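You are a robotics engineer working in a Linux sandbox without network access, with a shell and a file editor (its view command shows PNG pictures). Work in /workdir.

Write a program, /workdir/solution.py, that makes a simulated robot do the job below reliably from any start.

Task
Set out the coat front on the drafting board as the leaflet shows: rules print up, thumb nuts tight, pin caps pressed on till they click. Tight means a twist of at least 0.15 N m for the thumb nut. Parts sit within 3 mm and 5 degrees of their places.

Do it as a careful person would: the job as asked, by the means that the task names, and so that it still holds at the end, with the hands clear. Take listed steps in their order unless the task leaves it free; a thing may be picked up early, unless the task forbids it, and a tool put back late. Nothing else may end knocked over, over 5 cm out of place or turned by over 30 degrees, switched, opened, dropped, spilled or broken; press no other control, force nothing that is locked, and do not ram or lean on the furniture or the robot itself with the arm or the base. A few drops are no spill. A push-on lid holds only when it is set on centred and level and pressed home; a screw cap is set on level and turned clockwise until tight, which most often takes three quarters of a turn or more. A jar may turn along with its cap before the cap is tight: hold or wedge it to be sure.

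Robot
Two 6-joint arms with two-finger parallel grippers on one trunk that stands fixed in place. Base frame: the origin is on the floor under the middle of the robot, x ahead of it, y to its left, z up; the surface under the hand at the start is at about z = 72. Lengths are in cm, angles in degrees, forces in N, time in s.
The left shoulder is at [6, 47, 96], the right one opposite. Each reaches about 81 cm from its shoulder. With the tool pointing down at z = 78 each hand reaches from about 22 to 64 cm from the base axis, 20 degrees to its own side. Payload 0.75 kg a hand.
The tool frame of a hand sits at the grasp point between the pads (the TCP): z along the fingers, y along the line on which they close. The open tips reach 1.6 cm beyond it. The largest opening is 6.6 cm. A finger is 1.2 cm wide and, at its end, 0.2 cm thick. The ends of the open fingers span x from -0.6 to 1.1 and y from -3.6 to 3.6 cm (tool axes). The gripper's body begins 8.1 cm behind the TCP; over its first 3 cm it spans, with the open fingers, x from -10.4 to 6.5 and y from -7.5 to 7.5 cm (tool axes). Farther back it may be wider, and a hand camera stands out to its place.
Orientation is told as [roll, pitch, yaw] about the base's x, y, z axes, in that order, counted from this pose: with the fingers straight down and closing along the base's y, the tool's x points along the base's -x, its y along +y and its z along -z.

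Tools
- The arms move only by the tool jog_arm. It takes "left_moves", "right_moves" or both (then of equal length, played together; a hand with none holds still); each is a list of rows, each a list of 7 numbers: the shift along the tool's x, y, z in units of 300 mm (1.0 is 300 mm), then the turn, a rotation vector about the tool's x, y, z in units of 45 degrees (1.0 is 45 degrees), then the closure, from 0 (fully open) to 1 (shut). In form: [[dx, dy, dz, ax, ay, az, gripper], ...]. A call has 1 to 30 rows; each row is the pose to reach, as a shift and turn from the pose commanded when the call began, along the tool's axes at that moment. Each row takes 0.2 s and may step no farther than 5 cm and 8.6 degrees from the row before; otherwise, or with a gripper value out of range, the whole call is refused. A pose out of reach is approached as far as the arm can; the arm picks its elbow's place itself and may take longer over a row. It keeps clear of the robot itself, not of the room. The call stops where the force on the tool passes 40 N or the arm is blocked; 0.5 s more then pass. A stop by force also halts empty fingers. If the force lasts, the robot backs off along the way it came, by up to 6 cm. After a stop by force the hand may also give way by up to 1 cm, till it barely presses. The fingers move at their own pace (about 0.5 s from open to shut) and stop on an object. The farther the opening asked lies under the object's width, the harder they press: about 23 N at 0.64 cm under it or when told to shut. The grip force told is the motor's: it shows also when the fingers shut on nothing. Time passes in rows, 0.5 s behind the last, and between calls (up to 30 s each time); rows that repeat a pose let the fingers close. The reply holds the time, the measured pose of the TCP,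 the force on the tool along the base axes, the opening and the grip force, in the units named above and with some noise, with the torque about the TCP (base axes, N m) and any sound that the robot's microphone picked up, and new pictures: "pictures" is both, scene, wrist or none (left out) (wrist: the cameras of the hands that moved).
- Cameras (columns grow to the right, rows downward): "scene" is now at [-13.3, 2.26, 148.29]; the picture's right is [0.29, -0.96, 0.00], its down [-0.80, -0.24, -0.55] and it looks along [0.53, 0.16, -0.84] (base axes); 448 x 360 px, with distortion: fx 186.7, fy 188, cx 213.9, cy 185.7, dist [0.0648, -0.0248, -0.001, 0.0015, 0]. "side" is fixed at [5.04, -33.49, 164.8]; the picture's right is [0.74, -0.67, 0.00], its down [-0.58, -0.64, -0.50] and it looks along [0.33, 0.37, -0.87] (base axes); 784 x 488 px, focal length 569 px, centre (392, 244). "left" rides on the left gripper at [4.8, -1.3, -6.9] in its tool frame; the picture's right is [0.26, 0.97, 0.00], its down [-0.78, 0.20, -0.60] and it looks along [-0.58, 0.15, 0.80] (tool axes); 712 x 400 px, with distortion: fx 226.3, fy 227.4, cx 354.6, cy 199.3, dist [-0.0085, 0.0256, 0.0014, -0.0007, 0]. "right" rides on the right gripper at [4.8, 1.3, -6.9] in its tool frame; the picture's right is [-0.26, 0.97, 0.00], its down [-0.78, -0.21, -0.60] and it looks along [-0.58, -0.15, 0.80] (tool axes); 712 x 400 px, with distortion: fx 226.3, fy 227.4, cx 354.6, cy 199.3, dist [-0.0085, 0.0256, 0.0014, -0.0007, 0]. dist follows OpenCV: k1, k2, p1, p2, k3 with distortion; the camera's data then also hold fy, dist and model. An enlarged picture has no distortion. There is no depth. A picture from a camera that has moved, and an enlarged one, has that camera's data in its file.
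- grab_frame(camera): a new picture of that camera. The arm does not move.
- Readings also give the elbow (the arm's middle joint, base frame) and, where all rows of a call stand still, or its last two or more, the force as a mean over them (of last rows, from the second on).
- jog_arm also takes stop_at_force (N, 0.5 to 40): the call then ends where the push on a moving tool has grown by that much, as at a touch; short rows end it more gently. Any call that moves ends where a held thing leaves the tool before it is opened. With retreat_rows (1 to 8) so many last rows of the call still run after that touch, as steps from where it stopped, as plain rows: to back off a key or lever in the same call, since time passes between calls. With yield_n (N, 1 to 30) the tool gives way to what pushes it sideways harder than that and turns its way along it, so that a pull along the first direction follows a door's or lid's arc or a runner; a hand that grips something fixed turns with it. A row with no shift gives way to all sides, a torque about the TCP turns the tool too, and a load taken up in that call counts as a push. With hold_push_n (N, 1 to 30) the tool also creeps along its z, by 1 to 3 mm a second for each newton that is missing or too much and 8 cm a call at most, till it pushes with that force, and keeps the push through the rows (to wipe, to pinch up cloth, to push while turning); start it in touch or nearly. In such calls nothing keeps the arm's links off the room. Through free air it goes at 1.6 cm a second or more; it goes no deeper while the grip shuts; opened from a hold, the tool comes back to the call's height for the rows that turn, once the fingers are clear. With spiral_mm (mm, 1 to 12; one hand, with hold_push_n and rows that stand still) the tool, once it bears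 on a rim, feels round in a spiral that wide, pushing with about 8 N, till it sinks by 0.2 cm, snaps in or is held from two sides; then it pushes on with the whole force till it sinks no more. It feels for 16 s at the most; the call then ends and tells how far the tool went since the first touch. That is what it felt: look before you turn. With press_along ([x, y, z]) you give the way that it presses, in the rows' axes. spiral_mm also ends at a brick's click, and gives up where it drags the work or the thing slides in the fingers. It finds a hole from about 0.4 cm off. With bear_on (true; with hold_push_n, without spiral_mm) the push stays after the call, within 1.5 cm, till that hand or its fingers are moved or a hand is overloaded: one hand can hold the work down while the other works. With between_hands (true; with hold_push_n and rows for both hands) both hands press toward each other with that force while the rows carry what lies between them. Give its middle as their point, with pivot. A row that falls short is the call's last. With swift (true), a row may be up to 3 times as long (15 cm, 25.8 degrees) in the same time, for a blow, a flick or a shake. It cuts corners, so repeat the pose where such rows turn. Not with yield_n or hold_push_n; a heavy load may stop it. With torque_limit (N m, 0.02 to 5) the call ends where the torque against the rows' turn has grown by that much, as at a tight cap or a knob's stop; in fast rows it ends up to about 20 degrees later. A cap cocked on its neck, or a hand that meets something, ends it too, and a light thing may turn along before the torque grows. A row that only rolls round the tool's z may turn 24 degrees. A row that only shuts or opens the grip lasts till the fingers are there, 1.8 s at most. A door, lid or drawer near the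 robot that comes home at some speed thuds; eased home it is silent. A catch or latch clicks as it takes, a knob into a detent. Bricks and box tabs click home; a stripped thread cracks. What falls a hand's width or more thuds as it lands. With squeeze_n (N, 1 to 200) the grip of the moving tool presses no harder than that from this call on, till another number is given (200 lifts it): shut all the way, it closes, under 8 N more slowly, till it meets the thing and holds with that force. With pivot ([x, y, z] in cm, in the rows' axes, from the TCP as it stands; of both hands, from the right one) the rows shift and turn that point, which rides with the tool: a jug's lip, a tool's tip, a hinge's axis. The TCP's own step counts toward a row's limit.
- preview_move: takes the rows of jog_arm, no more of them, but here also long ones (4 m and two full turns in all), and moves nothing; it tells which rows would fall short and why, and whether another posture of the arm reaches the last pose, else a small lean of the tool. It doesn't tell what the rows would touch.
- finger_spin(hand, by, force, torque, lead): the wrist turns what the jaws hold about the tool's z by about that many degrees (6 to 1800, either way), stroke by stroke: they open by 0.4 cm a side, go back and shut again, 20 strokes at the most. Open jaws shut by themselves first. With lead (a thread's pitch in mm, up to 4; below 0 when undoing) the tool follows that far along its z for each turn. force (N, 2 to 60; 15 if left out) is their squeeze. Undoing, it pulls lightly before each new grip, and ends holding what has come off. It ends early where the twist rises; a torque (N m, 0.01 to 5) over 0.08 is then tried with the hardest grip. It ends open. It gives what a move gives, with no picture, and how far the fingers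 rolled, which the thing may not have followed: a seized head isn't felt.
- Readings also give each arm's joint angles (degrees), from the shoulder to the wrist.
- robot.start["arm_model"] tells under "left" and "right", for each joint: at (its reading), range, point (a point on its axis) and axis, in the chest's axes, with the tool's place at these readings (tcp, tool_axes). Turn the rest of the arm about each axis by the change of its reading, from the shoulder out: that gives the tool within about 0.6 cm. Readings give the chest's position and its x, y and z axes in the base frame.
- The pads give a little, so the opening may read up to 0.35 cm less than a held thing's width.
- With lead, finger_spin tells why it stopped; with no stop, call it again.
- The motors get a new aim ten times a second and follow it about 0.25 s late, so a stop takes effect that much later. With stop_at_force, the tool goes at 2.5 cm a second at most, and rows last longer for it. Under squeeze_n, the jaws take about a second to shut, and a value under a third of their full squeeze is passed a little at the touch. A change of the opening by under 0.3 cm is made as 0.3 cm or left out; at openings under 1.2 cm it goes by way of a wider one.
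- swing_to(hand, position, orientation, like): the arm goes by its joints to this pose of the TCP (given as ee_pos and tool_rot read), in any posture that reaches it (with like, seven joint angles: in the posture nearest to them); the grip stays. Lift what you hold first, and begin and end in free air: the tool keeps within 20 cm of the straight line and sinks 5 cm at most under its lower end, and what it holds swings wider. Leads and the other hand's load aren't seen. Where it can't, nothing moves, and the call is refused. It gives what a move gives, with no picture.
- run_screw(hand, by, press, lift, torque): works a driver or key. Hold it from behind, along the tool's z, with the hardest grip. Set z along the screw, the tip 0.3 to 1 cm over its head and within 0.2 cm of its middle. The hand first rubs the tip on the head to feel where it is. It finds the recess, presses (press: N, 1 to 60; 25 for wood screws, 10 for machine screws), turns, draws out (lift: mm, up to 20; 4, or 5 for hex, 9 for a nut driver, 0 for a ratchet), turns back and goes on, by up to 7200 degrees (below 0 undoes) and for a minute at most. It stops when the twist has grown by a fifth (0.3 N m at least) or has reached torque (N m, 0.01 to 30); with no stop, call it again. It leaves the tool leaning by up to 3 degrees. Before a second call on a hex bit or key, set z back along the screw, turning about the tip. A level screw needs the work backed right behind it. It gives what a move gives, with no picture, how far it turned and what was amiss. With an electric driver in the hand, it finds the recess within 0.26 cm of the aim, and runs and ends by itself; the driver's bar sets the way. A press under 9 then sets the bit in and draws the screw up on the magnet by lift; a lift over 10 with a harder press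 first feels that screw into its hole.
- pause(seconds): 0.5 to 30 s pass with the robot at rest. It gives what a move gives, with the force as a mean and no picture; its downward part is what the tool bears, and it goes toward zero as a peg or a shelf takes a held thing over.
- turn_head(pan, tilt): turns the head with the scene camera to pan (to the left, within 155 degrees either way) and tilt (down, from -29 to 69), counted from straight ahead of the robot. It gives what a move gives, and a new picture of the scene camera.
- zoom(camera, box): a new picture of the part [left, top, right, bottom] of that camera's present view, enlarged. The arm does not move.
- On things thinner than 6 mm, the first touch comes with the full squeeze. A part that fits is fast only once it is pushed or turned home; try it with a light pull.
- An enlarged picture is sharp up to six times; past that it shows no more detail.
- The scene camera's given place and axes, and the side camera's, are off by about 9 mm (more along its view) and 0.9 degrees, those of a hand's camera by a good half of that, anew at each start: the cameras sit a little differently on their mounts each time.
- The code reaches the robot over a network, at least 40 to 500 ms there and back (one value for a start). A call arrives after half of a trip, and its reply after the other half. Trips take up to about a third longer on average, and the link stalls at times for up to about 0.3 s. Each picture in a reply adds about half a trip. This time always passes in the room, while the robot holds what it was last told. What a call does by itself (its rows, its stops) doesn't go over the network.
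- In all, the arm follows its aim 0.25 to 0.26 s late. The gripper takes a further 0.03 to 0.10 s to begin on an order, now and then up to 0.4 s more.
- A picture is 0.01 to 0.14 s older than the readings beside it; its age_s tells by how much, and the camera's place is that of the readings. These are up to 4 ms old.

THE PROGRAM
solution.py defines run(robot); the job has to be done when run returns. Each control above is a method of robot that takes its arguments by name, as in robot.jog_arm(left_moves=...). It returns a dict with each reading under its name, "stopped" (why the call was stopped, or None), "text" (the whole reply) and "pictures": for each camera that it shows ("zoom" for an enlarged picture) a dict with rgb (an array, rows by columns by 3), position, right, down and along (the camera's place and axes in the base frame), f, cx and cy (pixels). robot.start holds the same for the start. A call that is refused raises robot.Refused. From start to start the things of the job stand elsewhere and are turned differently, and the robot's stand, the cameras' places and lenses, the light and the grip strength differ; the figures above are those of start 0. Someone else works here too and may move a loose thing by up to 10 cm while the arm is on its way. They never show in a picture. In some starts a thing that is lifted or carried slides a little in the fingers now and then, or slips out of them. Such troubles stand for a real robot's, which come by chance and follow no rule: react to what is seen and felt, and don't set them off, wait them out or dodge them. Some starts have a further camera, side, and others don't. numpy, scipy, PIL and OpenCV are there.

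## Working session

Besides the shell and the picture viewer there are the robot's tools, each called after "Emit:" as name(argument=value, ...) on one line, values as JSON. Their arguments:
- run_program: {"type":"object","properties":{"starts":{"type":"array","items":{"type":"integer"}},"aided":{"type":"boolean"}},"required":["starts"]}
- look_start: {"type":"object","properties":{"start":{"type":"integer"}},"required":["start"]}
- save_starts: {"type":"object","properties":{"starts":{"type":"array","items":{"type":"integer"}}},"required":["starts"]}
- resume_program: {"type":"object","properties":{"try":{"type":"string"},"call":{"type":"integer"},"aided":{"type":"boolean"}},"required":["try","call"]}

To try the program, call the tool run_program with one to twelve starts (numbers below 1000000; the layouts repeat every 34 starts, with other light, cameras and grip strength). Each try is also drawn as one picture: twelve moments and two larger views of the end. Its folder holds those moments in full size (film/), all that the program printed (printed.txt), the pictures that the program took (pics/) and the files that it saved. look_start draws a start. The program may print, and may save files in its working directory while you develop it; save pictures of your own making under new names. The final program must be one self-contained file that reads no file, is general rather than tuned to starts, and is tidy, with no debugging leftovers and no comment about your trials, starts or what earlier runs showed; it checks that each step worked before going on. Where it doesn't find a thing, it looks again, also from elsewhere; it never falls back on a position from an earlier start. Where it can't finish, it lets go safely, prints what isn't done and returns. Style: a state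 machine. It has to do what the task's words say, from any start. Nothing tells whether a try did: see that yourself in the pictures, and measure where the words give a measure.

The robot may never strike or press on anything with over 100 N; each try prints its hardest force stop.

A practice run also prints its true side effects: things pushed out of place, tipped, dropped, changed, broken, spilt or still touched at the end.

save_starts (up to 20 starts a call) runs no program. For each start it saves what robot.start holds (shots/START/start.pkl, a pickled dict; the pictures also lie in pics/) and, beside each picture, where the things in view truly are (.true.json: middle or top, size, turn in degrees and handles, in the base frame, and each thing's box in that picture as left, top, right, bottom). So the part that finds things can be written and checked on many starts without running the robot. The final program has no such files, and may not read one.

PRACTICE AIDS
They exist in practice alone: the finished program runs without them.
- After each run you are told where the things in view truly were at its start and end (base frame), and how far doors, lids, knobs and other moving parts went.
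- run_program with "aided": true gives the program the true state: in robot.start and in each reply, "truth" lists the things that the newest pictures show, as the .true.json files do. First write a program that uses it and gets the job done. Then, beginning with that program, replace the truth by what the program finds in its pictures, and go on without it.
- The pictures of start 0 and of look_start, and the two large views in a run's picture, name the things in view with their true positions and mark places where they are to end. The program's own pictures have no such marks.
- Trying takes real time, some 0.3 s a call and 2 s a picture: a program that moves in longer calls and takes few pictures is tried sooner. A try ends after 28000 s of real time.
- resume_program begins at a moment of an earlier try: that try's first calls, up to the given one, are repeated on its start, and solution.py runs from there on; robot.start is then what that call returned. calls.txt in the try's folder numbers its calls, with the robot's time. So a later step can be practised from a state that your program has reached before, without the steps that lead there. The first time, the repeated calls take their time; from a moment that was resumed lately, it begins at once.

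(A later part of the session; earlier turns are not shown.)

Emit:
run_program(starts=[0,1,2,3,8,10,11,14,19,21,27,33])

```text
start 0: the program ran to its end; ended at 1878 s after 986 calls; force stops 0; side effects: none; picture: runs/032_start0/film.png
truly, at the start (base frame, cm): drafting board middle [42.4, 11.6, 74.2], turned 85.0 degrees; long drafting rule middle [44.5, 51.7, 73.8], turned -2.0 degrees; long drafting rule middle [44.2, 46.5, 73.8], turned -2.0 degrees; top line rule middle [43.8, 36.1, 73.8], turned -2.0 degrees; chest line rule middle [51.0, -16.0, 73.8], turned 0.0 degrees; waist line rule middle [51.0, -11.0, 73.8], turned 0.0 degrees; pocket line rule middle [51.0, -21.0, 73.8], turned 0.0 degrees; lapel rule middle [44.0, 41.3, 73.8], turned -2.0 degrees; armhole template middle [51.6, -28.1, 73.8], turned 0.0 degrees; button peg middle [30.1, -31.7, 74.3], turned 168.0 degrees; button peg middle [27.5, -17.6, 73.5], turned 36.0 degrees; thumb nut middle [39.5, -11.5, 73.5], turned 90.0 degrees; thumb nut middle [39.5, -17.5, 73.5], turned 90.0 degrees; thumb nut middle [39.5, -23.5, 73.5], turned 90.0 degrees; thumb nut middle [40.9, -28.7, 73.5], turned -175.0 degrees; pin cap middle [34.8, -10.9, 73.6], turned 90.0 degrees
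truly, at the end (base frame, cm): drafting board middle [42.2, 11.6, 74.2], turned 85.0 degrees; long drafting rule middle [35.8, 12.7, 74.2], turned 85.0 degrees; long drafting rule middle [48.7, 11.7, 74.2], turned 85.0 degrees; top line rule middle [43.4, 25.1, 74.7], turned 175.0 degrees; chest line rule middle [42.4, 13.7, 74.7], turned 175.0 degrees; waist line rule middle [41.6, 4.6, 74.7], turned -5.0 degrees; pocket line rule middle [41.1, -0.7, 74.7], turned -5.0 degrees; lapel rule middle [45.9, 14.6, 75.2], turned -78.0 degrees; armhole template middle [37.9, 19.9, 75.2], turned 85.0 degrees; button peg middle [30.1, -31.7, 74.3], turned 168.0 degrees; button peg middle [27.5, -17.6, 73.5], turned 36.0 degrees; thumb nut middle [49.9, 24.5, 75.7], turned -91.0 degrees; thumb nut middle [47.6, -1.4, 75.7], turned 47.0 degrees; thumb nut middle [36.9, 25.7, 76.2], turned -95.0 degrees; thumb nut middle [34.6, -0.2, 75.9], turned -47.0 degrees; pin cap middle [34.8, -10.9, 73.6], turned 90.0 degrees
Traceback (most recent call last):
  File "solution.py", line 2051, in debug_run
    try: job.run()
         ~~~~~~~^^
  File "solution.py", line 1683, in run
    self.state, self.mishaps_in_a_row = getattr(self, self.state.name.lower())(), 0
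                                        ~~~~~~~~~~~~~~~~~~~~~~~~~~~~~~~~~~~~~~^^
  File "solution.py", line 1761, in choose
    self.thing = next(thing for thing in self.things if thing.place is place)
                 ~~~~^^^^^^^^^^^^^^^^^^^^^^^^^^^^^^^^^^^^^^^^^^^^^^^^^^^^^^^^
StopIteration

start 1: the program ran to its end; ended at 4092 s after 2123 calls; force stops 1, the hardest at 40 N; side effects: none; picture: runs/032_start1/film.png
truly, at the start (base frame, cm): drafting board middle [52.5, 11.8, 74.2], turned -88.0 degrees; long drafting rule middle [47.9, 50.0, 73.8], turned 0.0 degrees; long drafting rule middle [47.9, 44.8, 73.8], turned 0.0 degrees; top line rule middle [48.0, 34.4, 73.8], turned 0.0 degrees; chest line rule middle [56.0, -16.0, 73.8], turned 0.0 degrees; waist line rule middle [56.0, -11.0, 73.8], turned 0.0 degrees; pocket line rule middle [56.0, -21.0, 73.8], turned 0.0 degrees; lapel rule middle [48.0, 39.6, 73.8], turned 0.0 degrees; armhole template middle [56.6, -28.1, 73.8], turned 0.0 degrees; button peg middle [34.4, -13.4, 74.3], turned 176.0 degrees; button peg middle [36.0, -27.0, 74.3], turned 102.0 degrees; thumb nut middle [44.5, -11.5, 73.5], turned 90.0 degrees; thumb nut middle [44.5, -17.5, 73.5], turned 90.0 degrees; thumb nut middle [44.5, -23.5, 73.5], turned 90.0 degrees; thumb nut middle [44.5, -29.5, 73.5], turned 90.0 degrees; pin cap middle [39.8, -10.9, 73.6], turned 90.0 degrees
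truly, at the end (base frame, cm): drafting board middle [52.3, 11.8, 74.2], turned -88.0 degrees; long drafting rule middle [45.8, 11.2, 74.2], turned -89.0 degrees; long drafting rule middle [58.8, 11.4, 74.2], turned -89.0 degrees; top line rule middle [52.7, -1.7, 74.7], turned 1.0 degrees; chest line rule middle [52.3, 9.7, 74.7], turned 1.0 degrees; waist line rule middle [52.1, 18.9, 74.7], turned 1.0 degrees; pocket line rule middle [51.9, 24.3, 74.7], turned 1.0 degrees; lapel rule middle [49.0, 8.4, 75.2], turned 108.0 degrees; armhole template middle [57.4, 4.1, 75.2], turned -88.0 degrees; button peg middle [42.5, 14.0, 74.3], turned -77.0 degrees; button peg middle [42.3, 20.2, 74.3], turned -85.0 degrees; thumb nut middle [59.2, -1.6, 76.2], turned -21.0 degrees; thumb nut middle [58.5, 24.4, 75.7], turned 123.0 degrees; thumb nut middle [46.2, -1.9, 75.7], turned 63.0 degrees; thumb nut middle [45.5, 24.1, 75.7], turned 159.0 degrees; pin cap middle [58.9, 9.8, 76.4], turned 103.0 degrees
The coat front is set out.

start 2: the program ran to its end; ended at 3258 s after 1813 calls; force stops 0; side effects: none; picture: runs/032_start2/film.png
truly, at the start (base frame, cm): drafting board middle [43.7, 12.3, 74.2], turned -6.0 degrees; long drafting rule middle [43.2, 51.2, 73.8], turned -4.0 degrees; long drafting rule middle [42.8, 46.0, 73.8], turned -4.0 degrees; top line rule middle [42.0, 35.6, 73.8], turned -4.0 degrees; chest line rule middle [50.7, -15.0, 73.8], turned -2.0 degrees; waist line rule middle [50.9, -10.1, 73.8], turned -2.0 degrees; pocket line rule middle [50.5, -20.0, 73.8], turned -2.0 degrees; lapel rule middle [42.4, 40.8, 73.8], turned -4.0 degrees; armhole template middle [50.8, -27.1, 73.8], turned -2.0 degrees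; button peg middle [33.6, -21.7, 73.6], turned -79.0 degrees; button peg middle [29.3, -25.7, 74.3], turned -88.0 degrees; thumb nut middle [39.4, -10.1, 73.5], turned 88.0 degrees; thumb nut middle [39.2, -16.1, 73.5], turned 88.0 degrees; thumb nut middle [38.9, -22.1, 73.5], turned 88.0 degrees; thumb nut middle [38.7, -28.1, 73.5], turned 88.0 degrees; pin cap middle [34.7, -9.4, 73.6], turned 88.0 degrees
truly, at the end (base frame, cm): drafting board middle [43.7, 12.3, 74.2], turned -7.0 degrees; long drafting rule middle [45.0, 18.7, 74.2], turned -6.0 degrees; long drafting rule middle [43.5, 5.7, 74.2], turned -7.0 degrees; top line rule middle [57.1, 10.8, 74.7], turned 84.0 degrees; chest line rule middle [45.9, 12.0, 74.7], turned 84.0 degrees; waist line rule middle [36.7, 13.1, 74.7], turned 84.0 degrees; pocket line rule middle [31.2, 13.7, 74.9], turned 83.0 degrees; lapel rule middle [46.6, 8.5, 75.2], turned 10.0 degrees; armhole template middle [52.0, 16.4, 75.2], turned -7.0 degrees; button peg middle [40.1, 2.9, 74.3], turned -32.0 degrees; button peg middle [33.8, 3.6, 74.3], turned 38.0 degrees; thumb nut middle [57.9, 17.2, 76.2], turned -148.0 degrees; thumb nut middle [56.4, 4.3, 75.7], turned 169.0 degrees; thumb nut middle [32.0, 20.2, 75.8], turned -66.0 degrees; thumb nut middle [30.5, 7.2, 76.0], turned -9.0 degrees; pin cap middle [57.1, 10.4, 76.4], turned 110.0 degrees
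The coat front is set out.

start 3: the program ran to its end; ended at 2508 s after 1487 calls; force stops 0; side effects: none; picture: runs/032_start3/film.png
truly, at the start (base frame, cm): drafting board middle [45.5, 16.7, 74.2], turned -96.0 degrees; long drafting rule middle [44.8, 56.5, 73.8], turned -3.0 degrees; long drafting rule middle [44.6, 51.3, 73.8], turned -3.0 degrees; top line rule middle [44.1, 40.9, 73.8], turned -3.0 degrees; chest line rule middle [51.0, -11.0, 73.8], turned 0.0 degrees; waist line rule middle [51.0, -6.0, 73.8], turned 0.0 degrees; pocket line rule middle [51.0, -16.0, 73.8], turned 0.0 degrees; lapel rule middle [44.3, 46.1, 73.8], turned -3.0 degrees; armhole template middle [51.6, -23.1, 73.8], turned 0.0 degrees; button peg middle [27.5, -7.4, 73.5], turned 131.0 degrees; button peg middle [29.8, -33.7, 73.5], turned -63.0 degrees; thumb nut middle [39.5, -6.5, 73.5], turned 90.0 degrees; thumb nut middle [39.5, -12.5, 73.5], turned 90.0 degrees; thumb nut middle [39.5, -18.5, 73.5], turned 90.0 degrees; thumb nut middle [39.5, -24.5, 73.5], turned 90.0 degrees; pin cap middle [34.8, -5.9, 73.6], turned 90.0 degrees
truly, at the end (base frame, cm): drafting board middle [45.4, 16.8, 74.2], turned -95.0 degrees; long drafting rule middle [38.9, 17.0, 74.2], turned -95.0 degrees; long drafting rule middle [51.8, 15.7, 74.2], turned -95.0 degrees; top line rule middle [44.1, 3.4, 74.7], turned -6.0 degrees; chest line rule middle [45.2, 14.7, 74.7], turned 175.0 degrees; waist line rule middle [46.0, 23.9, 74.7], turned -5.0 degrees; pocket line rule middle [46.6, 29.3, 74.7], turned -5.0 degrees; lapel rule middle [41.7, 13.9, 75.2], turned -78.0 degrees; armhole template middle [49.7, 8.6, 75.2], turned -95.0 degrees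; button peg middle [36.4, 26.5, 74.3], turned 121.0 degrees; button peg middle [35.9, 20.1, 74.3], turned -78.0 degrees; thumb nut middle [53.0, 28.7, 75.7], turned -150.0 degrees; thumb nut middle [50.6, 2.8, 76.2], turned 136.0 degrees; thumb nut middle [40.0, 29.9, 75.7], turned 67.0 degrees; thumb nut middle [37.7, 4.0, 75.7], turned 78.0 degrees; pin cap middle [52.5, 23.3, 75.9], turned -164.0 degrees
The coat front is set out.

start 8: the program ran to its end; ended at 415 s after 196 calls; force stops 0; side effects: none; picture: runs/032_start8/film.png
truly, at the start (base frame, cm): drafting board middle [48.9, 22.7, 74.2], turned -2.0 degrees; long drafting rule middle [49.0, 56.3, 73.8], turned 0.0 degrees; long drafting rule middle [49.0, 51.1, 73.8], turned 0.0 degrees; top line rule middle [49.0, 40.7, 73.8], turned 0.0 degrees; chest line rule middle [55.3, -10.2, 73.8], turned 1.0 degrees; waist line rule middle [55.3, -5.2, 73.8], turned 1.0 degrees; pocket line rule middle [55.4, -15.2, 73.8], turned 1.0 degrees; lapel rule middle [49.0, 45.9, 73.8], turned 0.0 degrees; armhole template middle [56.1, -22.3, 73.8], turned 1.0 degrees; button peg middle [35.7, -8.4, 74.3], turned 159.0 degrees; button peg middle [33.3, -26.2, 74.3], turned -41.0 degrees; thumb nut middle [44.1, -6.7, 73.5], turned -72.0 degrees; thumb nut middle [43.9, -11.8, 73.5], turned 91.0 degrees; thumb nut middle [43.9, -17.8, 73.5], turned 91.0 degrees; thumb nut middle [44.0, -23.8, 73.5], turned 91.0 degrees; pin cap middle [39.1, -5.3, 73.6], turned 91.0 degrees
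truly, at the end (base frame, cm): drafting board middle [48.9, 22.7, 74.2], turned -2.0 degrees; long drafting rule middle [49.2, 16.1, 74.2], turned -2.0 degrees; long drafting rule middle [49.7, 29.1, 74.2], turned -2.0 degrees; top line rule middle [62.3, 22.2, 74.7], turned 88.0 degrees; chest line rule middle [55.3, -10.2, 73.8], turned 1.0 degrees; waist line rule middle [55.3, -5.2, 73.8], turned 1.0 degrees; pocket line rule middle [55.4, -15.2, 73.8], turned 1.0 degrees; lapel rule middle [49.0, 45.9, 73.8], turned 0.0 degrees; armhole template middle [56.1, -22.3, 73.8], turned 1.0 degrees; button peg middle [35.7, -8.4, 74.3], turned 159.0 degrees; button peg middle [33.3, -26.2, 74.3], turned -41.0 degrees; thumb nut middle [44.1, -6.7, 73.5], turned -72.0 degrees; thumb nut middle [43.9, -11.8, 73.5], turned 91.0 degrees; thumb nut middle [43.9, -17.8, 73.5], turned 91.0 degrees; thumb nut middle [44.0, -23.8, 73.5], turned 91.0 degrees; pin cap middle [39.1, -5.3, 73.6], turned 91.0 degrees
Not done: 1 x chest rule, 1 x waist rule, 1 x pocket rule, 1 x lapel rule, 1 x armhole template, 4 x thumb nut, 5 x pin cap, 2 x button peg

start 10: the program ran to its end; ended at 2579 s after 1366 calls; force stops 0; side effects: none; picture: runs/032_start10/film.png
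truly, at the start (base frame, cm): drafting board middle [46.4, 22.4, 74.2], turned -91.0 degrees; long drafting rule middle [45.7, 61.5, 73.8], turned -4.0 degrees; long drafting rule middle [45.3, 56.3, 73.8], turned -4.0 degrees; top line rule middle [44.6, 46.0, 73.8], turned -4.0 degrees; chest line rule middle [51.0, -6.0, 73.8], turned 0.0 degrees; waist line rule middle [51.0, -1.0, 73.8], turned 0.0 degrees; pocket line rule middle [51.0, -11.0, 73.8], turned 0.0 degrees; lapel rule middle [45.0, 51.1, 73.8], turned -4.0 degrees; armhole template middle [51.6, -18.1, 73.8], turned 0.0 degrees; button peg middle [27.7, -19.9, 73.6], turned -94.0 degrees; button peg middle [27.1, 2.0, 73.5], turned 6.0 degrees; thumb nut middle [39.5, -1.5, 73.5], turned 90.0 degrees; thumb nut middle [39.5, -7.5, 73.5], turned 90.0 degrees; thumb nut middle [39.5, -13.5, 73.5], turned 90.0 degrees; thumb nut middle [40.0, -18.3, 73.5], turned 57.0 degrees; pin cap middle [34.8, -0.9, 73.6], turned 90.0 degrees
truly, at the end (base frame, cm): drafting board middle [46.4, 22.4, 74.2], turned -91.0 degrees; long drafting rule middle [39.9, 21.9, 74.2], turned -91.0 degrees; long drafting rule middle [52.9, 21.7, 74.2], turned -91.0 degrees; top line rule middle [46.1, 8.9, 74.7], turned -1.0 degrees; chest line rule middle [46.4, 20.3, 74.7], turned 179.0 degrees; waist line rule middle [46.5, 29.5, 74.7], turned -1.0 degrees; pocket line rule middle [46.7, 34.9, 74.7], turned 179.0 degrees; lapel rule middle [42.9, 19.4, 75.2], turned -75.0 degrees; armhole template middle [51.3, 14.5, 75.2], turned -91.0 degrees; button peg middle [36.6, 25.0, 74.3], turned 40.0 degrees; button peg middle [36.8, 31.3, 74.3], turned 7.0 degrees; thumb nut middle [53.1, 34.8, 75.7], turned -135.0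 degrees; thumb nut middle [52.6, 8.8, 76.2], turned 160.0 degrees; thumb nut middle [40.1, 35.0, 75.7], turned 64.0 degrees; thumb nut middle [39.6, 9.0, 75.7], turned 141.0 degrees; pin cap middle [53.0, 29.4, 75.9], turned 41.0 degrees
The coat front is set out.

start 11: the program ran to its end; ended at 2814 s after 1633 calls; force stops 0; side effects: none; picture: runs/032_start11/film.png
truly, at the start (base frame, cm): drafting board middle [44.1, 10.8, 74.2], turned -178.0 degrees; long drafting rule middle [43.2, 46.7, 73.8], turned -3.0 degrees; long drafting rule middle [42.9, 41.5, 73.8], turned -3.0 degrees; top line rule middle [42.4, 31.1, 73.8], turned -3.0 degrees; chest line rule middle [51.0, -21.0, 73.8], turned 0.0 degrees; waist line rule middle [51.0, -16.0, 73.8], turned 0.0 degrees; pocket line rule middle [51.0, -26.0, 73.8], turned 0.0 degrees; lapel rule middle [42.7, 36.3, 73.8], turned -3.0 degrees; armhole template middle [51.6, -33.1, 73.8], turned 0.0 degrees; button peg middle [28.7, -12.6, 73.5], turned 35.0 degrees; button peg middle [28.5, -34.0, 74.3], turned -20.0 degrees; thumb nut middle [39.5, -16.5, 73.5], turned 90.0 degrees; thumb nut middle [39.5, -22.5, 73.5], turned 90.0 degrees; thumb nut middle [39.5, -28.5, 73.5], turned 90.0 degrees; thumb nut middle [39.5, -34.5, 73.5], turned 90.0 degrees; pin cap middle [34.8, -15.9, 73.6], turned 90.0 degrees
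truly, at the end (base frame, cm): drafting board middle [44.1, 10.7, 74.2], turned -178.0 degrees; long drafting rule middle [43.5, 17.2, 74.2], turned -178.0 degrees; long drafting rule middle [43.8, 4.2, 74.2], turned -178.0 degrees; top line rule middle [30.6, 10.3, 74.7], turned -89.0 degrees; chest line rule middle [42.0, 10.6, 74.7], turned 92.0 degrees; waist line rule middle [51.1, 10.9, 74.7], turned 92.0 degrees; pocket line rule middle [56.5, 11.1, 74.7], turned 92.0 degrees; lapel rule middle [40.7, 14.0, 75.2], turned 18.0 degrees; armhole template middle [36.5, 5.5, 75.2], turned -178.0 degrees; button peg middle [46.3, 20.5, 74.3], turned 22.0 degrees; button peg middle [52.6, 20.7, 74.3], turned 177.0 degrees; thumb nut middle [56.8, 4.6, 75.7], turned -138.0 degrees; thumb nut middle [56.4, 17.6, 75.7], turned -140.0 degrees; thumb nut middle [30.8, 3.8, 76.2], turned -153.0 degrees; thumb nut middle [30.4, 16.8, 75.7], turned -14.0 degrees; pin cap middle [51.4, 4.4, 75.9], turned 143.0 degrees
The coat front is set out.

start 14: the program ran to its end; ended at 2579 s after 1373 calls; force stops 0; side effects: none; picture: runs/032_start14/film.png
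truly, at the start (base frame, cm): drafting board middle [42.1, 11.2, 74.2], turned -91.0 degrees; long drafting rule middle [42.0, 48.8, 73.8], turned -1.0 degrees; long drafting rule middle [41.9, 43.6, 73.8], turned -1.0 degrees; top line rule middle [41.8, 33.2, 73.8], turned -1.0 degrees; chest line rule middle [51.0, -16.0, 73.8], turned 0.0 degrees; waist line rule middle [51.0, -11.0, 73.8], turned 0.0 degrees; pocket line rule middle [51.0, -21.0, 73.8], turned 0.0 degrees; lapel rule middle [41.9, 38.4, 73.8], turned -1.0 degrees; armhole template middle [51.6, -28.1, 73.8], turned 0.0 degrees; button peg middle [28.1, -24.1, 74.3], turned 29.0 degrees; button peg middle [29.5, -11.6, 74.3], turned 33.0 degrees; thumb nut middle [39.5, -11.5, 73.5], turned 90.0 degrees; thumb nut middle [39.5, -17.5, 73.5], turned 90.0 degrees; thumb nut middle [41.3, -24.8, 73.5], turned 85.0 degrees; thumb nut middle [39.5, -29.5, 73.5], turned 90.0 degrees; pin cap middle [34.8, -10.9, 73.6], turned 90.0 degrees
truly, at the end (base frame, cm): drafting board middle [42.0, 11.1, 74.2], turned -91.0 degrees; long drafting rule middle [35.5, 10.7, 74.2], turned -91.0 degrees; long drafting rule middle [48.4, 10.4, 74.2], turned -91.0 degrees; top line rule middle [41.6, -2.4, 74.7], turned -2.0 degrees; chest line rule middle [41.9, 9.0, 74.7], turned 179.0 degrees; waist line rule middle [42.2, 18.1, 74.7], turned -1.0 degrees; pocket line rule middle [42.3, 23.5, 74.7], turned -1.0 degrees; lapel rule middle [38.4, 8.0, 75.2], turned -75.0 degrees; armhole template middle [46.8, 3.2, 75.2], turned -91.0 degrees; button peg middle [32.3, 13.9, 74.3], turned -106.0 degrees; button peg middle [32.4, 20.0, 74.3], turned 119.0 degrees; thumb nut middle [48.8, 23.4, 75.7], turned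 -133.0 degrees; thumb nut middle [48.2, -2.6, 76.2], turned -175.0 degrees; thumb nut middle [35.8, 23.7, 75.7], turned -121.0 degrees; thumb nut middle [35.2, -2.3, 75.7], turned -156.0 degrees; pin cap middle [48.7, 18.0, 75.9], turned 159.0 degrees
The coat front is set out.

start 19: the program ran to its end; ended at 3226 s after 1810 calls; force stops 2, the hardest at 49 N; side effects: none; picture: runs/032_start19/film.png
truly, at the start (base frame, cm): drafting board middle [52.3, 6.2, 74.2], turned -91.0 degrees; long drafting rule middle [48.0, 46.2, 73.8], turned -1.0 degrees; long drafting rule middle [47.9, 41.0, 73.8], turned -1.0 degrees; top line rule middle [47.8, 30.6, 73.8], turned -1.0 degrees; chest line rule middle [56.0, -21.0, 73.8], turned 0.0 degrees; waist line rule middle [56.0, -16.0, 73.8], turned 0.0 degrees; pocket line rule middle [56.0, -26.0, 73.8], turned 0.0 degrees; lapel rule middle [47.9, 35.8, 73.8], turned -1.0 degrees; armhole template middle [56.6, -33.1, 73.8], turned 0.0 degrees; button peg middle [33.6, -42.2, 72.8], turned 16.0 degrees; button peg middle [35.6, -14.4, 74.3], turned -108.0 degrees; thumb nut middle [44.5, -16.5, 73.5], turned 90.0 degrees; thumb nut middle [44.5, -22.5, 73.5], turned 90.0 degrees; thumb nut middle [44.5, -28.5, 73.5], turned 90.0 degrees; thumb nut middle [44.5, -34.5, 73.5], turned 90.0 degrees; pin cap middle [39.8, -15.9, 73.6], turned 90.0 degrees
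truly, at the end (base frame, cm): drafting board middle [52.1, 6.3, 74.2], turned -91.0 degrees; long drafting rule middle [45.6, 5.9, 74.2], turned -91.0 degrees; long drafting rule middle [58.6, 5.7, 74.2], turned -91.0 degrees; top line rule middle [51.8, -7.3, 74.7], turned -1.0 degrees; chest line rule middle [52.1, 4.1, 74.7], turned -1.0 degrees; waist line rule middle [52.2, 13.4, 74.7], turned -1.0 degrees; pocket line rule middle [52.4, 18.8, 74.7], turned -1.0 degrees; lapel rule middle [48.6, 3.2, 75.2], turned -74.0 degrees; armhole template middle [56.9, -1.6, 75.2], turned -91.0 degrees; button peg middle [42.3, 8.9, 74.3], turned 153.0 degrees; button peg middle [42.5, 15.2, 74.3], turned -111.0 degrees; thumb nut middle [58.8, 18.6, 75.7], turned 102.0 degrees; thumb nut middle [58.3, -7.4, 76.2], turned 31.0 degrees; thumb nut middle [45.8, 18.9, 75.7], turned -70.0 degrees; thumb nut middle [45.3, -7.1, 75.7], turned -168.0 degrees; pin cap middle [58.7, 13.2, 75.9], turned 93.0 degrees
The coat front is set out.

start 21: the program ran to its end; ended at 2533 s after 1437 calls; force stops 0; side effects: none; picture: runs/032_start21/film.png
truly, at the start (base frame, cm): drafting board middle [38.4, 20.3, 74.2], turned -88.0 degrees; long drafting rule middle [43.6, 60.5, 73.8], turned -5.0 degrees; long drafting rule middle [43.2, 55.3, 73.8], turned -5.0 degrees; top line rule middle [42.3, 45.0, 73.8], turned -5.0 degrees; chest line rule middle [51.0, -6.0, 73.8], turned 0.0 degrees; waist line rule middle [51.0, -1.0, 73.8], turned 0.0 degrees; pocket line rule middle [51.0, -11.0, 73.8], turned 0.0 degrees; lapel rule middle [42.7, 50.1, 73.8], turned -5.0 degrees; armhole template middle [51.6, -18.1, 73.8], turned 0.0 degrees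; button peg middle [29.6, -20.4, 74.3], turned 129.0 degrees; button peg middle [27.5, -11.1, 73.1], turned 88.0 degrees; thumb nut middle [39.5, -1.5, 73.5], turned 90.0 degrees; thumb nut middle [39.5, -7.5, 73.5], turned 90.0 degrees; thumb nut middle [39.5, -13.5, 73.5], turned 90.0 degrees; thumb nut middle [40.2, -21.1, 73.5], turned -14.0 degrees; pin cap middle [34.8, -0.9, 73.6], turned 90.0 degrees
truly, at the end (base frame, cm): drafting board middle [38.3, 20.4, 74.2], turned -88.0 degrees; long drafting rule middle [31.8, 19.8, 74.2], turned -89.0 degrees; long drafting rule middle [44.8, 20.0, 74.2], turned -89.0 degrees; top line rule middle [38.7, 6.9, 74.7], turned 2.0 degrees; chest line rule middle [38.3, 18.2, 74.7], turned -178.0 degrees; waist line rule middle [38.2, 27.4, 74.7], turned -179.0 degrees; pocket line rule middle [38.0, 32.8, 74.7], turned -179.0 degrees; lapel rule middle [34.9, 17.0, 75.2], turned -72.0 degrees; armhole template middle [43.5, 12.7, 75.2], turned -88.0 degrees; button peg middle [28.4, 22.6, 74.3], turned 91.0 degrees; button peg middle [28.2, 29.0, 74.3], turned 50.0 degrees; thumb nut middle [45.1, 7.1, 76.2], turned 171.0 degrees; thumb nut middle [44.4, 33.0, 75.7], turned -54.0 degrees; thumb nut middle [32.1, 6.7, 75.7], turned -180.0 degrees; thumb nut middle [31.4, 32.7, 75.7], turned 134.0 degrees; pin cap middle [44.8, 18.5, 76.4], turned 41.0 degrees
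The coat front is set out.

start 27: the program ran to its end; ended at 2323 s after 1203 calls; force stops 0; side effects: none; picture: runs/032_start27/film.png
truly, at the start (base frame, cm): drafting board middle [47.0, 13.4, 74.2], turned -90.0 degrees; long drafting rule middle [44.0, 51.3, 73.8], turned 0.0 degrees; long drafting rule middle [44.0, 46.1, 73.8], turned 0.0 degrees; top line rule middle [44.0, 35.7, 73.8], turned 0.0 degrees; chest line rule middle [51.0, -16.0, 73.8], turned 0.0 degrees; waist line rule middle [51.0, -11.0, 73.8], turned 0.0 degrees; pocket line rule middle [51.0, -21.0, 73.8], turned 0.0 degrees; lapel rule middle [44.0, 40.9, 73.8], turned 0.0 degrees; armhole template middle [51.6, -28.1, 73.8], turned 0.0 degrees; button peg middle [30.3, -9.0, 74.3], turned 171.0 degrees; button peg middle [27.5, -22.6, 73.1], turned 90.0 degrees; thumb nut middle [39.5, -11.5, 73.5], turned 90.0 degrees; thumb nut middle [39.5, -17.5, 73.5], turned 90.0 degrees; thumb nut middle [39.5, -23.5, 73.5], turned 90.0 degrees; thumb nut middle [39.5, -29.5, 73.5], turned 90.0 degrees; pin cap middle [34.8, -10.9, 73.6], turned 90.0 degrees
truly, at the end (base frame, cm): drafting board middle [46.8, 13.4, 74.2], turned -90.0 degrees; long drafting rule middle [53.3, 12.8, 74.2], turned -90.0 degrees; long drafting rule middle [40.3, 12.9, 74.2], turned -90.0 degrees; top line rule middle [46.8, -0.1, 74.7], turned 0.0 degrees; chest line rule middle [46.9, 11.3, 74.7], turned 0.0 degrees; waist line rule middle [46.8, 20.5, 74.7], turned 1.0 degrees; pocket line rule middle [46.8, 26.0, 74.7], turned 0.0 degrees; lapel rule middle [43.3, 10.2, 75.2], turned -73.0 degrees; armhole template middle [51.9, 5.6, 75.2], turned -90.0 degrees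; button peg middle [30.3, -9.0, 74.3], turned 171.0 degrees; button peg middle [27.5, -22.6, 73.1], turned 90.0 degrees; thumb nut middle [53.2, 25.9, 75.7], turned 127.0 degrees; thumb nut middle [53.3, -0.1, 76.3], turned -138.0 degrees; thumb nut middle [40.2, 25.9, 75.8], turned 173.0 degrees; thumb nut middle [40.3, -0.1, 75.9], turned -87.0 degrees; pin cap middle [34.8, -10.9, 73.6], turned 90.0 degrees
Traceback (most recent call last):
  File "solution.py", line 2051, in debug_run
    try: job.run()
         ~~~~~~~^^
  File "solution.py", line 1683, in run
    self.state, self.mishaps_in_a_row = getattr(self, self.state.name.lower())(), 0
                                        ~~~~~~~~~~~~~~~~~~~~~~~~~~~~~~~~~~~~~~^^
  File "solution.py", line 1761, in choose
    self.thing = next(thing for thing in self.things if thing.place is place)
                 ~~~~^^^^^^^^^^^^^^^^^^^^^^^^^^^^^^^^^^^^^^^^^^^^^^^^^^^^^^^^
StopIteration

start 33: the program ran to its end; ended at 3444 s after 2094 calls; force stops 0; side effects: none; picture: runs/032_start33/film.png
truly, at the start (base frame, cm): drafting board middle [53.2, 12.9, 74.2], turned -90.0 degrees; long drafting rule middle [53.6, 51.9, 73.8], turned -2.0 degrees; long drafting rule middle [53.4, 46.7, 73.8], turned -2.0 degrees; top line rule middle [53.1, 36.3, 73.8], turned -2.0 degrees; chest line rule middle [61.0, -16.0, 73.8], turned 0.0 degrees; waist line rule middle [61.0, -11.0, 73.8], turned 0.0 degrees; pocket line rule middle [61.0, -21.0, 73.8], turned 0.0 degrees; lapel rule middle [53.2, 41.5, 73.8], turned -2.0 degrees; armhole template middle [61.6, -28.1, 73.8], turned 0.0 degrees; button peg middle [39.8, -9.8, 74.3], turned 44.0 degrees; button peg middle [38.4, -28.8,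 74.3], turned 72.0 degrees; thumb nut middle [49.5, -11.5, 73.5], turned 90.0 degrees; thumb nut middle [49.5, -17.5, 73.5], turned 90.0 degrees; thumb nut middle [49.5, -23.5, 73.5], turned 90.0 degrees; thumb nut middle [49.3, -27.8, 73.5], turned -175.0 degrees; pin cap middle [45.6, -12.6, 73.6], turned 13.0 degrees
truly, at the end (base frame, cm): drafting board middle [53.2, 12.9, 74.2], turned -90.0 degrees; long drafting rule middle [46.7, 12.5, 74.2], turned -90.0 degrees; long drafting rule middle [59.7, 12.5, 74.2], turned -90.0 degrees; top line rule middle [53.2, -0.6, 74.7], turned 0.0 degrees; chest line rule middle [53.2, 10.8, 74.7], turned 0.0 degrees; waist line rule middle [53.1, 20.1, 74.7], turned 0.0 degrees; pocket line rule middle [53.1, 25.4, 74.7], turned 0.0 degrees; lapel rule middle [49.7, 9.8, 75.2], turned -74.0 degrees; armhole template middle [58.1, 5.1, 75.2], turned -90.0 degrees; button peg middle [43.4, 21.7, 74.3], turned 101.0 degrees; button peg middle [43.4, 15.4, 74.3], turned -126.0 degrees; thumb nut middle [59.7, 25.5, 75.7], turned -153.0 degrees; thumb nut middle [59.7, -0.5, 76.2], turned 23.0 degrees; thumb nut middle [46.7, 25.4, 75.7], turned 79.0 degrees; thumb nut middle [46.7, -0.6, 75.7], turned -171.0 degrees; pin cap middle [59.7, 20.1, 75.9], turned 9.0 degrees
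The coat front is set out.
```

```bash
cd /workdir; for s in 0 27 8; do echo "--- $s"; ./lg 032_start$s "checkpoint|!!|sunk|plan|locate" 22 | cut -c1-140; done
```

```text
--- 0
== checkpoint call 850 t 1603.8 TIGHTEN 8 thumb nut
  sunk to 0.16 mm, idle 0, merit 0.92
  sunk to 0.25 mm, idle 46, merit 0.92
== checkpoint call 875 t 1665.1 CHOOSE 9 thumb nut
== checkpoint call 875 t 1665.1 TIGHTEN 9 thumb nut
  sunk to 0.46 mm, idle 0, merit 0.96
  sunk to -0.08 mm, idle 0, merit 0.96
  sunk to -0.39 mm, idle 0, merit 0.93
  sunk to -0.52 mm, idle 28, merit 0.86
== checkpoint call 936 t 1777.0 CHOOSE 10 thumb nut
== checkpoint call 936 t 1777.0 TIGHTEN 10 thumb nut
  sunk to 0.47 mm, idle 0, merit 0.94
  sunk to 0.47 mm, idle 25, merit 0.86
!! MISHAP stopped in row 23 (left hand): the held thing left the tool; the commanded pose is now the measured one
!! SETBACK in TIGHTEN thumb nut -> RECOVER
== checkpoint call 971 t 1853.7 TIGHTEN 10 thumb nut
!! MISHAP stopped in row 14 (left hand): the held thing left the tool; the commanded pose is now the measured one
!! SETBACK in TIGHTEN thumb nut -> RECOVER
!! SETBACK in CHECK thumb nut -> LOCATE
146 thumb nut locate 0.10 1.00 [38.77 22.43 77.61] [ -5.14 -10.66  14.81 -44.3  102.22  95.5 ]
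!! SETBACK in LOCATE thumb nut -> CHOOSE
== checkpoint call 986 t 1877.3 CHOOSE 10 thumb nut
--- 27
  sunk to 1.06 mm, idle 0, merit 0.81
== checkpoint call 1051 t 1978.9 CHOOSE 8 thumb nut
== checkpoint call 1051 t 1978.9 PLAN 8 thumb nut
plan right final [13.5 -6.5  1. ] tilts [5, 5] hold [0.22 0.   2.27] sweep 150 [1.17 0.09 1.08 0.  ]
== checkpoint call 1067 t 2009.5 INSERT 8 thumb nut
== checkpoint call 1083 t 2024.1 RUN_DOWN 8 thumb nut
  sunk to 5.06 mm, idle 0, merit 0.97
  sunk to 2.66 mm, idle 0, merit 0.89
  sunk to 1.42 mm, idle 0, merit 0.96
== checkpoint call 1152 t 2221.3 CHOOSE 8 thumb nut
== checkpoint call 1152 t 2221.3 TIGHTEN 8 thumb nut
  sunk to 0.60 mm, idle 0, merit 0.84
  sunk to 0.15 mm, idle 0, merit 0.89
!! MISHAP stopped in row 8 (left hand): the held thing left the tool; the commanded pose is now the measured one
!! SETBACK in TIGHTEN thumb nut -> RECOVER
== checkpoint call 1185 t 2298.9 TIGHTEN 8 thumb nut
!! MISHAP stopped in row 8 (left hand): the held thing left the tool; the commanded pose is now the measured one
!! SETBACK in TIGHTEN thumb nut -> RECOVER
!! SETBACK in CHECK thumb nut -> LOCATE
199 thumb nut locate 0.16 1.00 [52.39 26.54 76.02] [ -0.93   4.66   5.41  -4.62  -2.96 -10.1 ]
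!! SETBACK in LOCATE thumb nut -> CHOOSE
== checkpoint call 1203 t 2320.5 CHOOSE 8 thumb nut
--- 8
41 long rule locate 0.99 1.00 [48.99 54.86 73.56] [ 61.2   -4.85   6.67  -0.28  -0.03 178.61]
== checkpoint call 120 t 284.3 PLAN 1 long rule
plan left final [ 0.5 -6.5  0. ] tilts [0, 0] hold [-1.48  0.    1.55] sweep 0 [1.44 0.89 0.55 0.  ]
== checkpoint call 130 t 303.7 INSERT 1 long rule
== checkpoint call 156 t 334.9 CHOOSE 2 long rule
47 top rule locate 0.98 1.00 [48.86 39.29 73.57] [-0.35 -0.05  0.2  -0.   -0.15  0.08]
== checkpoint call 157 t 338.4 PLAN 2 top rule
plan left final [13.5  0.   0.5] tilts [20, 20] hold [3.91 0.   1.54] sweep 0 [4.38 1.   3.38 0.  ]
== checkpoint call 166 t 358.0 INSERT 2 top rule
== checkpoint call 187 t 384.9 CHOOSE 3 top rule
53 chest rule locate 0.96 1.00 [ 54.74 -11.69  73.57] [ 0.28  2.55 -3.55  0.    0.07 -0.77]
== checkpoint call 191 t 397.7 PLAN 3 chest rule
!! SETBACK in PLAN chest rule -> LOCATE
54 chest rule locate 0.97 1.00 [ 54.76 -11.68  73.57] [ 0.2   0.11 -0.03  0.    0.31 -0.01]
== checkpoint call 192 t 400.4 PLAN 3 chest rule
!! SETBACK in PLAN chest rule -> LOCATE
55 chest rule locate 0.97 1.00 [ 54.76 -11.68  73.57] [-0.05 -0.02 -0.02  0.    0.38 -0.05]
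== checkpoint call 193 t 403.2 PLAN 3 chest rule
!! SETBACK in PLAN chest rule -> LOCATE
56 chest rule locate 0.97 1.00 [ 54.74 -11.67  73.59] [-0.13  0.08  0.16  0.   -0.03  0.03]
== checkpoint call 194 t 406.1 PLAN 3 chest rule
!! SETBACK in PLAN chest rule -> LOCATE
```

```bash
cd /workdir && for d in runs/032_start*; do echo "$(basename $d): $(grep -E '!!' $d/out.txt | grep -v 'in SET_DOWN' | sed 's/!! //; s/SETBACK in //; s/\[.*//' | cut -c1-48 | uniq -c | tr -s ' ' | tr '\n' ';')"; done
```

```text
032_start0:  1 CHECK long rule -> LOCATE; 1 MISHAP stopped in row 23 (left hand): the held t; 1 TIGHTEN thumb nut -> RECOVER; 1 MISHAP stopped in row 14 (left hand): the held t; 1 TIGHTEN thumb nut -> RECOVER; 1 CHECK thumb nut -> LOCATE; 1 LOCATE thumb nut -> CHOOSE;
032_start1:  1 PICK chest rule -> LOCATE; 1 INSERT lapel rule -> CARRY; 1 PICK lapel rule -> PLAN; 1 MISHAP stopped in row 1 (right hand): the force ; 1 INSERT thumb nut -> RECOVER; 1 PICK thumb nut -> LOCATE; 2 LOCATE pin cap -> CHOOSE;
032_start10:  1 LOCATE long rule -> CHOOSE; 1 PICK waist rule -> LOCATE; 1 PICK thumb nut -> LOCATE; 1 LOCATE thumb nut -> CHOOSE;
032_start11:  1 MISHAP stopped in row 5 (left hand): the held th; 1 CARRY top rule -> RECOVER; 1 MISHAP stopped in row 14 (left hand): the held t; 1 CARRY thumb nut -> RECOVER; 1 MISHAP stopped in row 10 (left hand): the held t; 1 TIGHTEN thumb nut -> RECOVER; 1 MISHAP stopped in row 10 (left hand): the held t; 1 TIGHTEN thumb nut -> RECOVER;
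032_start14:  1 PICK chest rule -> LOCATE;
032_start19:  1 PICK chest rule -> LOCATE; 1 MISHAP stopped in row 4 (right hand): the force ; 1 PICK armhole template -> RECOVER; 1 MISHAP stopped in row 4 (right hand): the force ; 1 PICK armhole template -> RECOVER; 2 PICK armhole template -> LOCATE; 1 PICK thumb nut -> LOCATE; 1 LOCATE thumb nut -> CHOOSE; 1 board doubted 201 176 ; 1 PICK pin cap -> LOCATE; 1 LOCATE button peg -> CHOOSE;
032_start2:  1 MISHAP stopped in row 7 (left hand): the held th; 1 CARRY long rule -> RECOVER; 1 LOCATE long rule -> CHOOSE; 1 INSERT long rule -> CARRY; 1 INSERT chest rule -> CARRY; 1 PICK pocket rule -> LOCATE; 1 MISHAP stopped in row 17 (right hand): the held ; 1 CARRY armhole template -> RECOVER; 2 PICK armhole template -> LOCATE; 2 PICK thumb nut -> LOCATE; 1 PICK button peg -> LOCATE; 1 LOCATE button peg -> CHOOSE; 1 board doubted 126 80 ; 1 board doubted 109 64 ;
032_start21:  1 LOCATE long rule -> CHOOSE; 1 PICK waist rule -> LOCATE; 1 PICK thumb nut -> LOCATE; 1 LOCATE thumb nut -> CHOOSE;
032_start27:  1 INSERT lapel rule -> CARRY; 1 PICK lapel rule -> PLAN; 1 MISHAP stopped in row 8 (left hand): the held th; 1 TIGHTEN thumb nut -> RECOVER; 1 MISHAP stopped in row 8 (left hand): the held th; 1 TIGHTEN thumb nut -> RECOVER; 1 CHECK thumb nut -> LOCATE; 1 LOCATE thumb nut -> CHOOSE;
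032_start3:  1 LOCATE long rule -> CHOOSE; 1 PICK pocket rule -> LOCATE; 1 PICK lapel rule -> LOCATE; 1 PICK pin cap -> LOCATE; 1 LOCATE button peg -> CHOOSE;
032_start33:  1 MISHAP stopped in row 11 (right hand): the held ; 1 CARRY chest rule -> RECOVER; 1 MISHAP stopped in row 5 (left hand): the held th; 1 CARRY chest rule -> RECOVER; 1 INSERT chest rule -> CARRY; 1 MISHAP stopped in row 9 (left hand): the held th; 1 CARRY chest rule -> RECOVER; 1 PICK chest rule -> LOCATE; 1 INSERT armhole template -> CARRY;
032_start8:  4 PLAN chest rule -> LOCATE;
```

```bash
cd /workdir && for d in runs/032_start*; do echo "$(basename $d) $(stat -c %y $d/v/0001_* | cut -c12-16) $(stat -c %y $d/out.txt | cut -c12-16) $(ls $d/pics | grep -c png)"; done | tr '\n' ';'; stat -c %y solution.py; du -sh runs; df -h /workdir | tail -1; grep -n -B14 -A3 "MISHAP" runs/032_start27/out.txt | grep -E "shut|stroke|sunk|MISHAP|refit" | cut -c1-170
```

```text
032_start0 08:56 10:00 232;032_start1 08:56 10:45 611;032_start10 08:54 10:12 334;032_start11 08:57 10:21 375;032_start14 08:55 10:15 332;032_start19 08:56 10:26 504;032_start2 08:55 10:25 445;032_start21 08:56 10:14 359;032_start27 08:53 10:08 284;032_start3 08:56 10:11 354;032_start33 08:56 10:32 385;032_start8 08:54 09:03 91;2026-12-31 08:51:18.450288317 +0000
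5.5G	runs
/dev/vda        252G  7.1G   75G   9% /
931-  sunk to 1.42 mm, idle 0, merit 0.96
934-  shut [-0.25 -0.7   0.17  0.06  0.16  0.03] [0.9 0.3 5.5] 2.33 24.7
935-  stroke 180 of 180 False [-1.33  0.26 -0.93] [10.  -4.2 -3.8] [-0.03, -0.32, 0.13] 2.33 
936-  shut [-0.26 -0.13  0.37  0.28 -0.02  0.33] [-8.7  5.2  1.8] 2.33 25.6
937-  stroke 179 of 180 False [-1.66  0.18 -0.38] [-0.3 -0.9 -5.3] [-0.1, -0.22, 0.3] 2.33 
938-195 thumb nut refit 0.84 1.00 [-0.45  0.    0.19  0.01 -0.2   7.63]
939-  sunk to 0.60 mm, idle 0, merit 0.84
940-  shut [ 0.01  0.93 -0.69  0.07  0.09  0.05] [ 8.1 -3.6 -0.4] 2.32 25.0
941-  stroke 8 of 180 True [ 1.02  0.15 -0.65] [ 8.  -3.4  1.7] [0.0, 0.22, -0.32] 2.32 
942-196 thumb nut refit 0.89 1.00 [-0.31 -0.46 -0.43 -0.03 -0.16  7.69]
943-  sunk to 0.15 mm, idle 0, merit 0.89
944-  shut [-0.28 -0.17 -0.06  0.13 -0.06  0.12] [-0.4 -1.  -0.3] 2.41 25.3
945:!! MISHAP stopped in row 8 (left hand): the held thing left the tool; the commanded pose is now the measured one
950-  shut [-0.31  0.32  0.67  0.09 -0.18 -0.12] [-3.6  2.1  4.2] 2.45 25.3
951:!! MISHAP stopped in row 8 (left hand): the held thing left the tool; the commanded pose is now the measured one
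```

```bash
cd /workdir && grep -n -B8 -A8 "held thing left" runs/032_start27/text.txt | grep -E "#[0-9]|left_(opening|grasp|ft_t|contact)|stopped|heard|left the" | cut -c1-200 | head -30;  grep -n -B12 -A3 "MISHAP" runs/032_start0/out.txt | grep -E "shut|stroke|sunk|MISHAP|refit" | cut -c1-170
```

```text
24839:stopped in row 8 (left hand): the held thing left the tool; the commanded pose is now the measured one
24840-#1181 jog_arm {'left_moves': (2, [0.0, 0.0, 0.0, 0.0, 0.0, 0.0, 0.4091])}
24844-left_contact_force: [9.4, -3.5, -0.9]
24846-left_ft_torque: [0.07, 0.13, 0.01]
24847-left_opening: 3.9
25085:stopped in row 8 (left hand): the held thing left the tool; the commanded pose is now the measured one
25086-#1192 jog_arm {'left_moves': (2, [0.0, 0.0, 0.0, 0.0, 0.0, 0.0, 0.4091])}
25090-left_contact_force: [6.7, -3.0, -1.1]
25092-left_ft_torque: [0.11, 0.11, -0.02]
25093-left_opening: 3.9
747-  shut [ 0.56  0.13 -0.59 -0.23  0.11 -0.32] [-3.   0.7  5.6] 2.31 23.2
748-  stroke 180 of 180 False [-2.15  0.12 -1.3 ] [  3.   -3.3 -10.8] [-0.19, -0.35, 0.08] 2.31 
749-  shut [ 0.16 -0.05  0.7  -0.32  0.15 -0.02] [ 1.7 -3.2 -0.3] 2.31 23.0
750-  stroke 180 of 180 False [-2.55  0.1  -0.29] [ 2.9 -2.4  0. ] [-0.13, -0.29, 0.12] 2.31 
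751-142 thumb nut refit 0.94 1.00 [ 0.08  0.11  0.1   0.08 -0.16  7.63]
752-  sunk to 0.47 mm, idle 0, merit 0.94
753-  shut [-0.11  0.21  0.61  0.23  0.02  0.33] [ 7.  -4.8  0.1] 2.31 22.4
754-  stroke 25 of 180 True [ 0.17 -0.63  0.6 ] [ 2.9 -1.4  2.5] [0.08, 0.26, -0.31] 2.31 
755-143 thumb nut refit 0.86 1.00 [-0.03 -0.48  0.07  0.01 -0.12  7.16]
756-  sunk to 0.47 mm, idle 25, merit 0.86
757-  shut [-0.54 -0.68  0.81 -0.01 -0.01 -0.14] [-0.7  1.7 -1.4] 2.5 22.6
758:!! MISHAP stopped in row 23 (left hand): the held thing left the tool; the commanded pose is now the measured one
763-  shut [-0.17 -0.46  0.78 -0.48 -0.08  0.75] [ 7.8 -5.3 -0.3] 2.39 22.4
764:!! MISHAP stopped in row 14 (left hand): the held thing left the tool; the commanded pose is now the measured one
```

```bash
cd /workdir && for r in 27:24839 27:25085; do s=${r%:*}; n=${r#*:}; sed -n "$((n-22)),$((n))p" runs/032_start$s/text.txt | grep -E "^#|^time|left_(ee|tool|opening|grasp|ft_t|contact|joint)|stopped|heard" | cut -c1-200; done; grep -n "held thing left" runs/032_start{0,11}/text.txt | cut -c1-60
```

```text
#1180 jog_arm {'left_moves': (17, [0.0339, -0.0107, -0.0009, 0.0083, 0.0004, 2.7632, 1.0]), 'torque_limit': 0.18}
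time: 2291.5
left_ee_pos: [55.45, 27.23, 77.44]
left_tool_rot: [0.7, 0.0, 18.4]
left_contact_force: [7.5, -2.9, 0.2]
left_ft_torque: [0.06, 0.1, -0.02]
left_opening: 0.0
left_grasp_force: 18.6
left_joint angles: [22.0, 49.5, 0.0, 67.4, -0.6, 63.7, 40.6]
stopped in row 8 (left hand): the held thing left the tool; the commanded pose is now the measured one
#1191 jog_arm {'left_moves': (25, [0.0252, -0.0189, -0.0431, -0.012, 0.0482, -3.9931, 1.0]), 'torque_limit': 0.18}
time: 2309.4
left_ee_pos: [55.11, 27.54, 77.64]
left_tool_rot: [1.5, 0.4, 25.6]
left_contact_force: [9.1, -2.5, -0.4]
left_ft_torque: [0.1, 0.07, -0.17]
left_opening: 0.0
left_grasp_force: 19.0
left_joint angles: [21.9, 49.1, 0.0, 67.8, -0.7, 64.5, 47.7]
stopped in row 8 (left hand): the held thing left the tool; the commanded pose is now the measured one
runs/032_start0/text.txt:20133:stopped in row 23 (left hand)
runs/032_start0/text.txt:20379:stopped in row 14 (left hand)
runs/032_start11/text.txt:4948:stopped in row 5 (left hand):
runs/032_start11/text.txt:17727:stopped in row 14 (left hand
runs/032_start11/text.txt:25281:stopped in row 10 (left hand
runs/032_start11/text.txt:25782:stopped in row 10 (left hand
```

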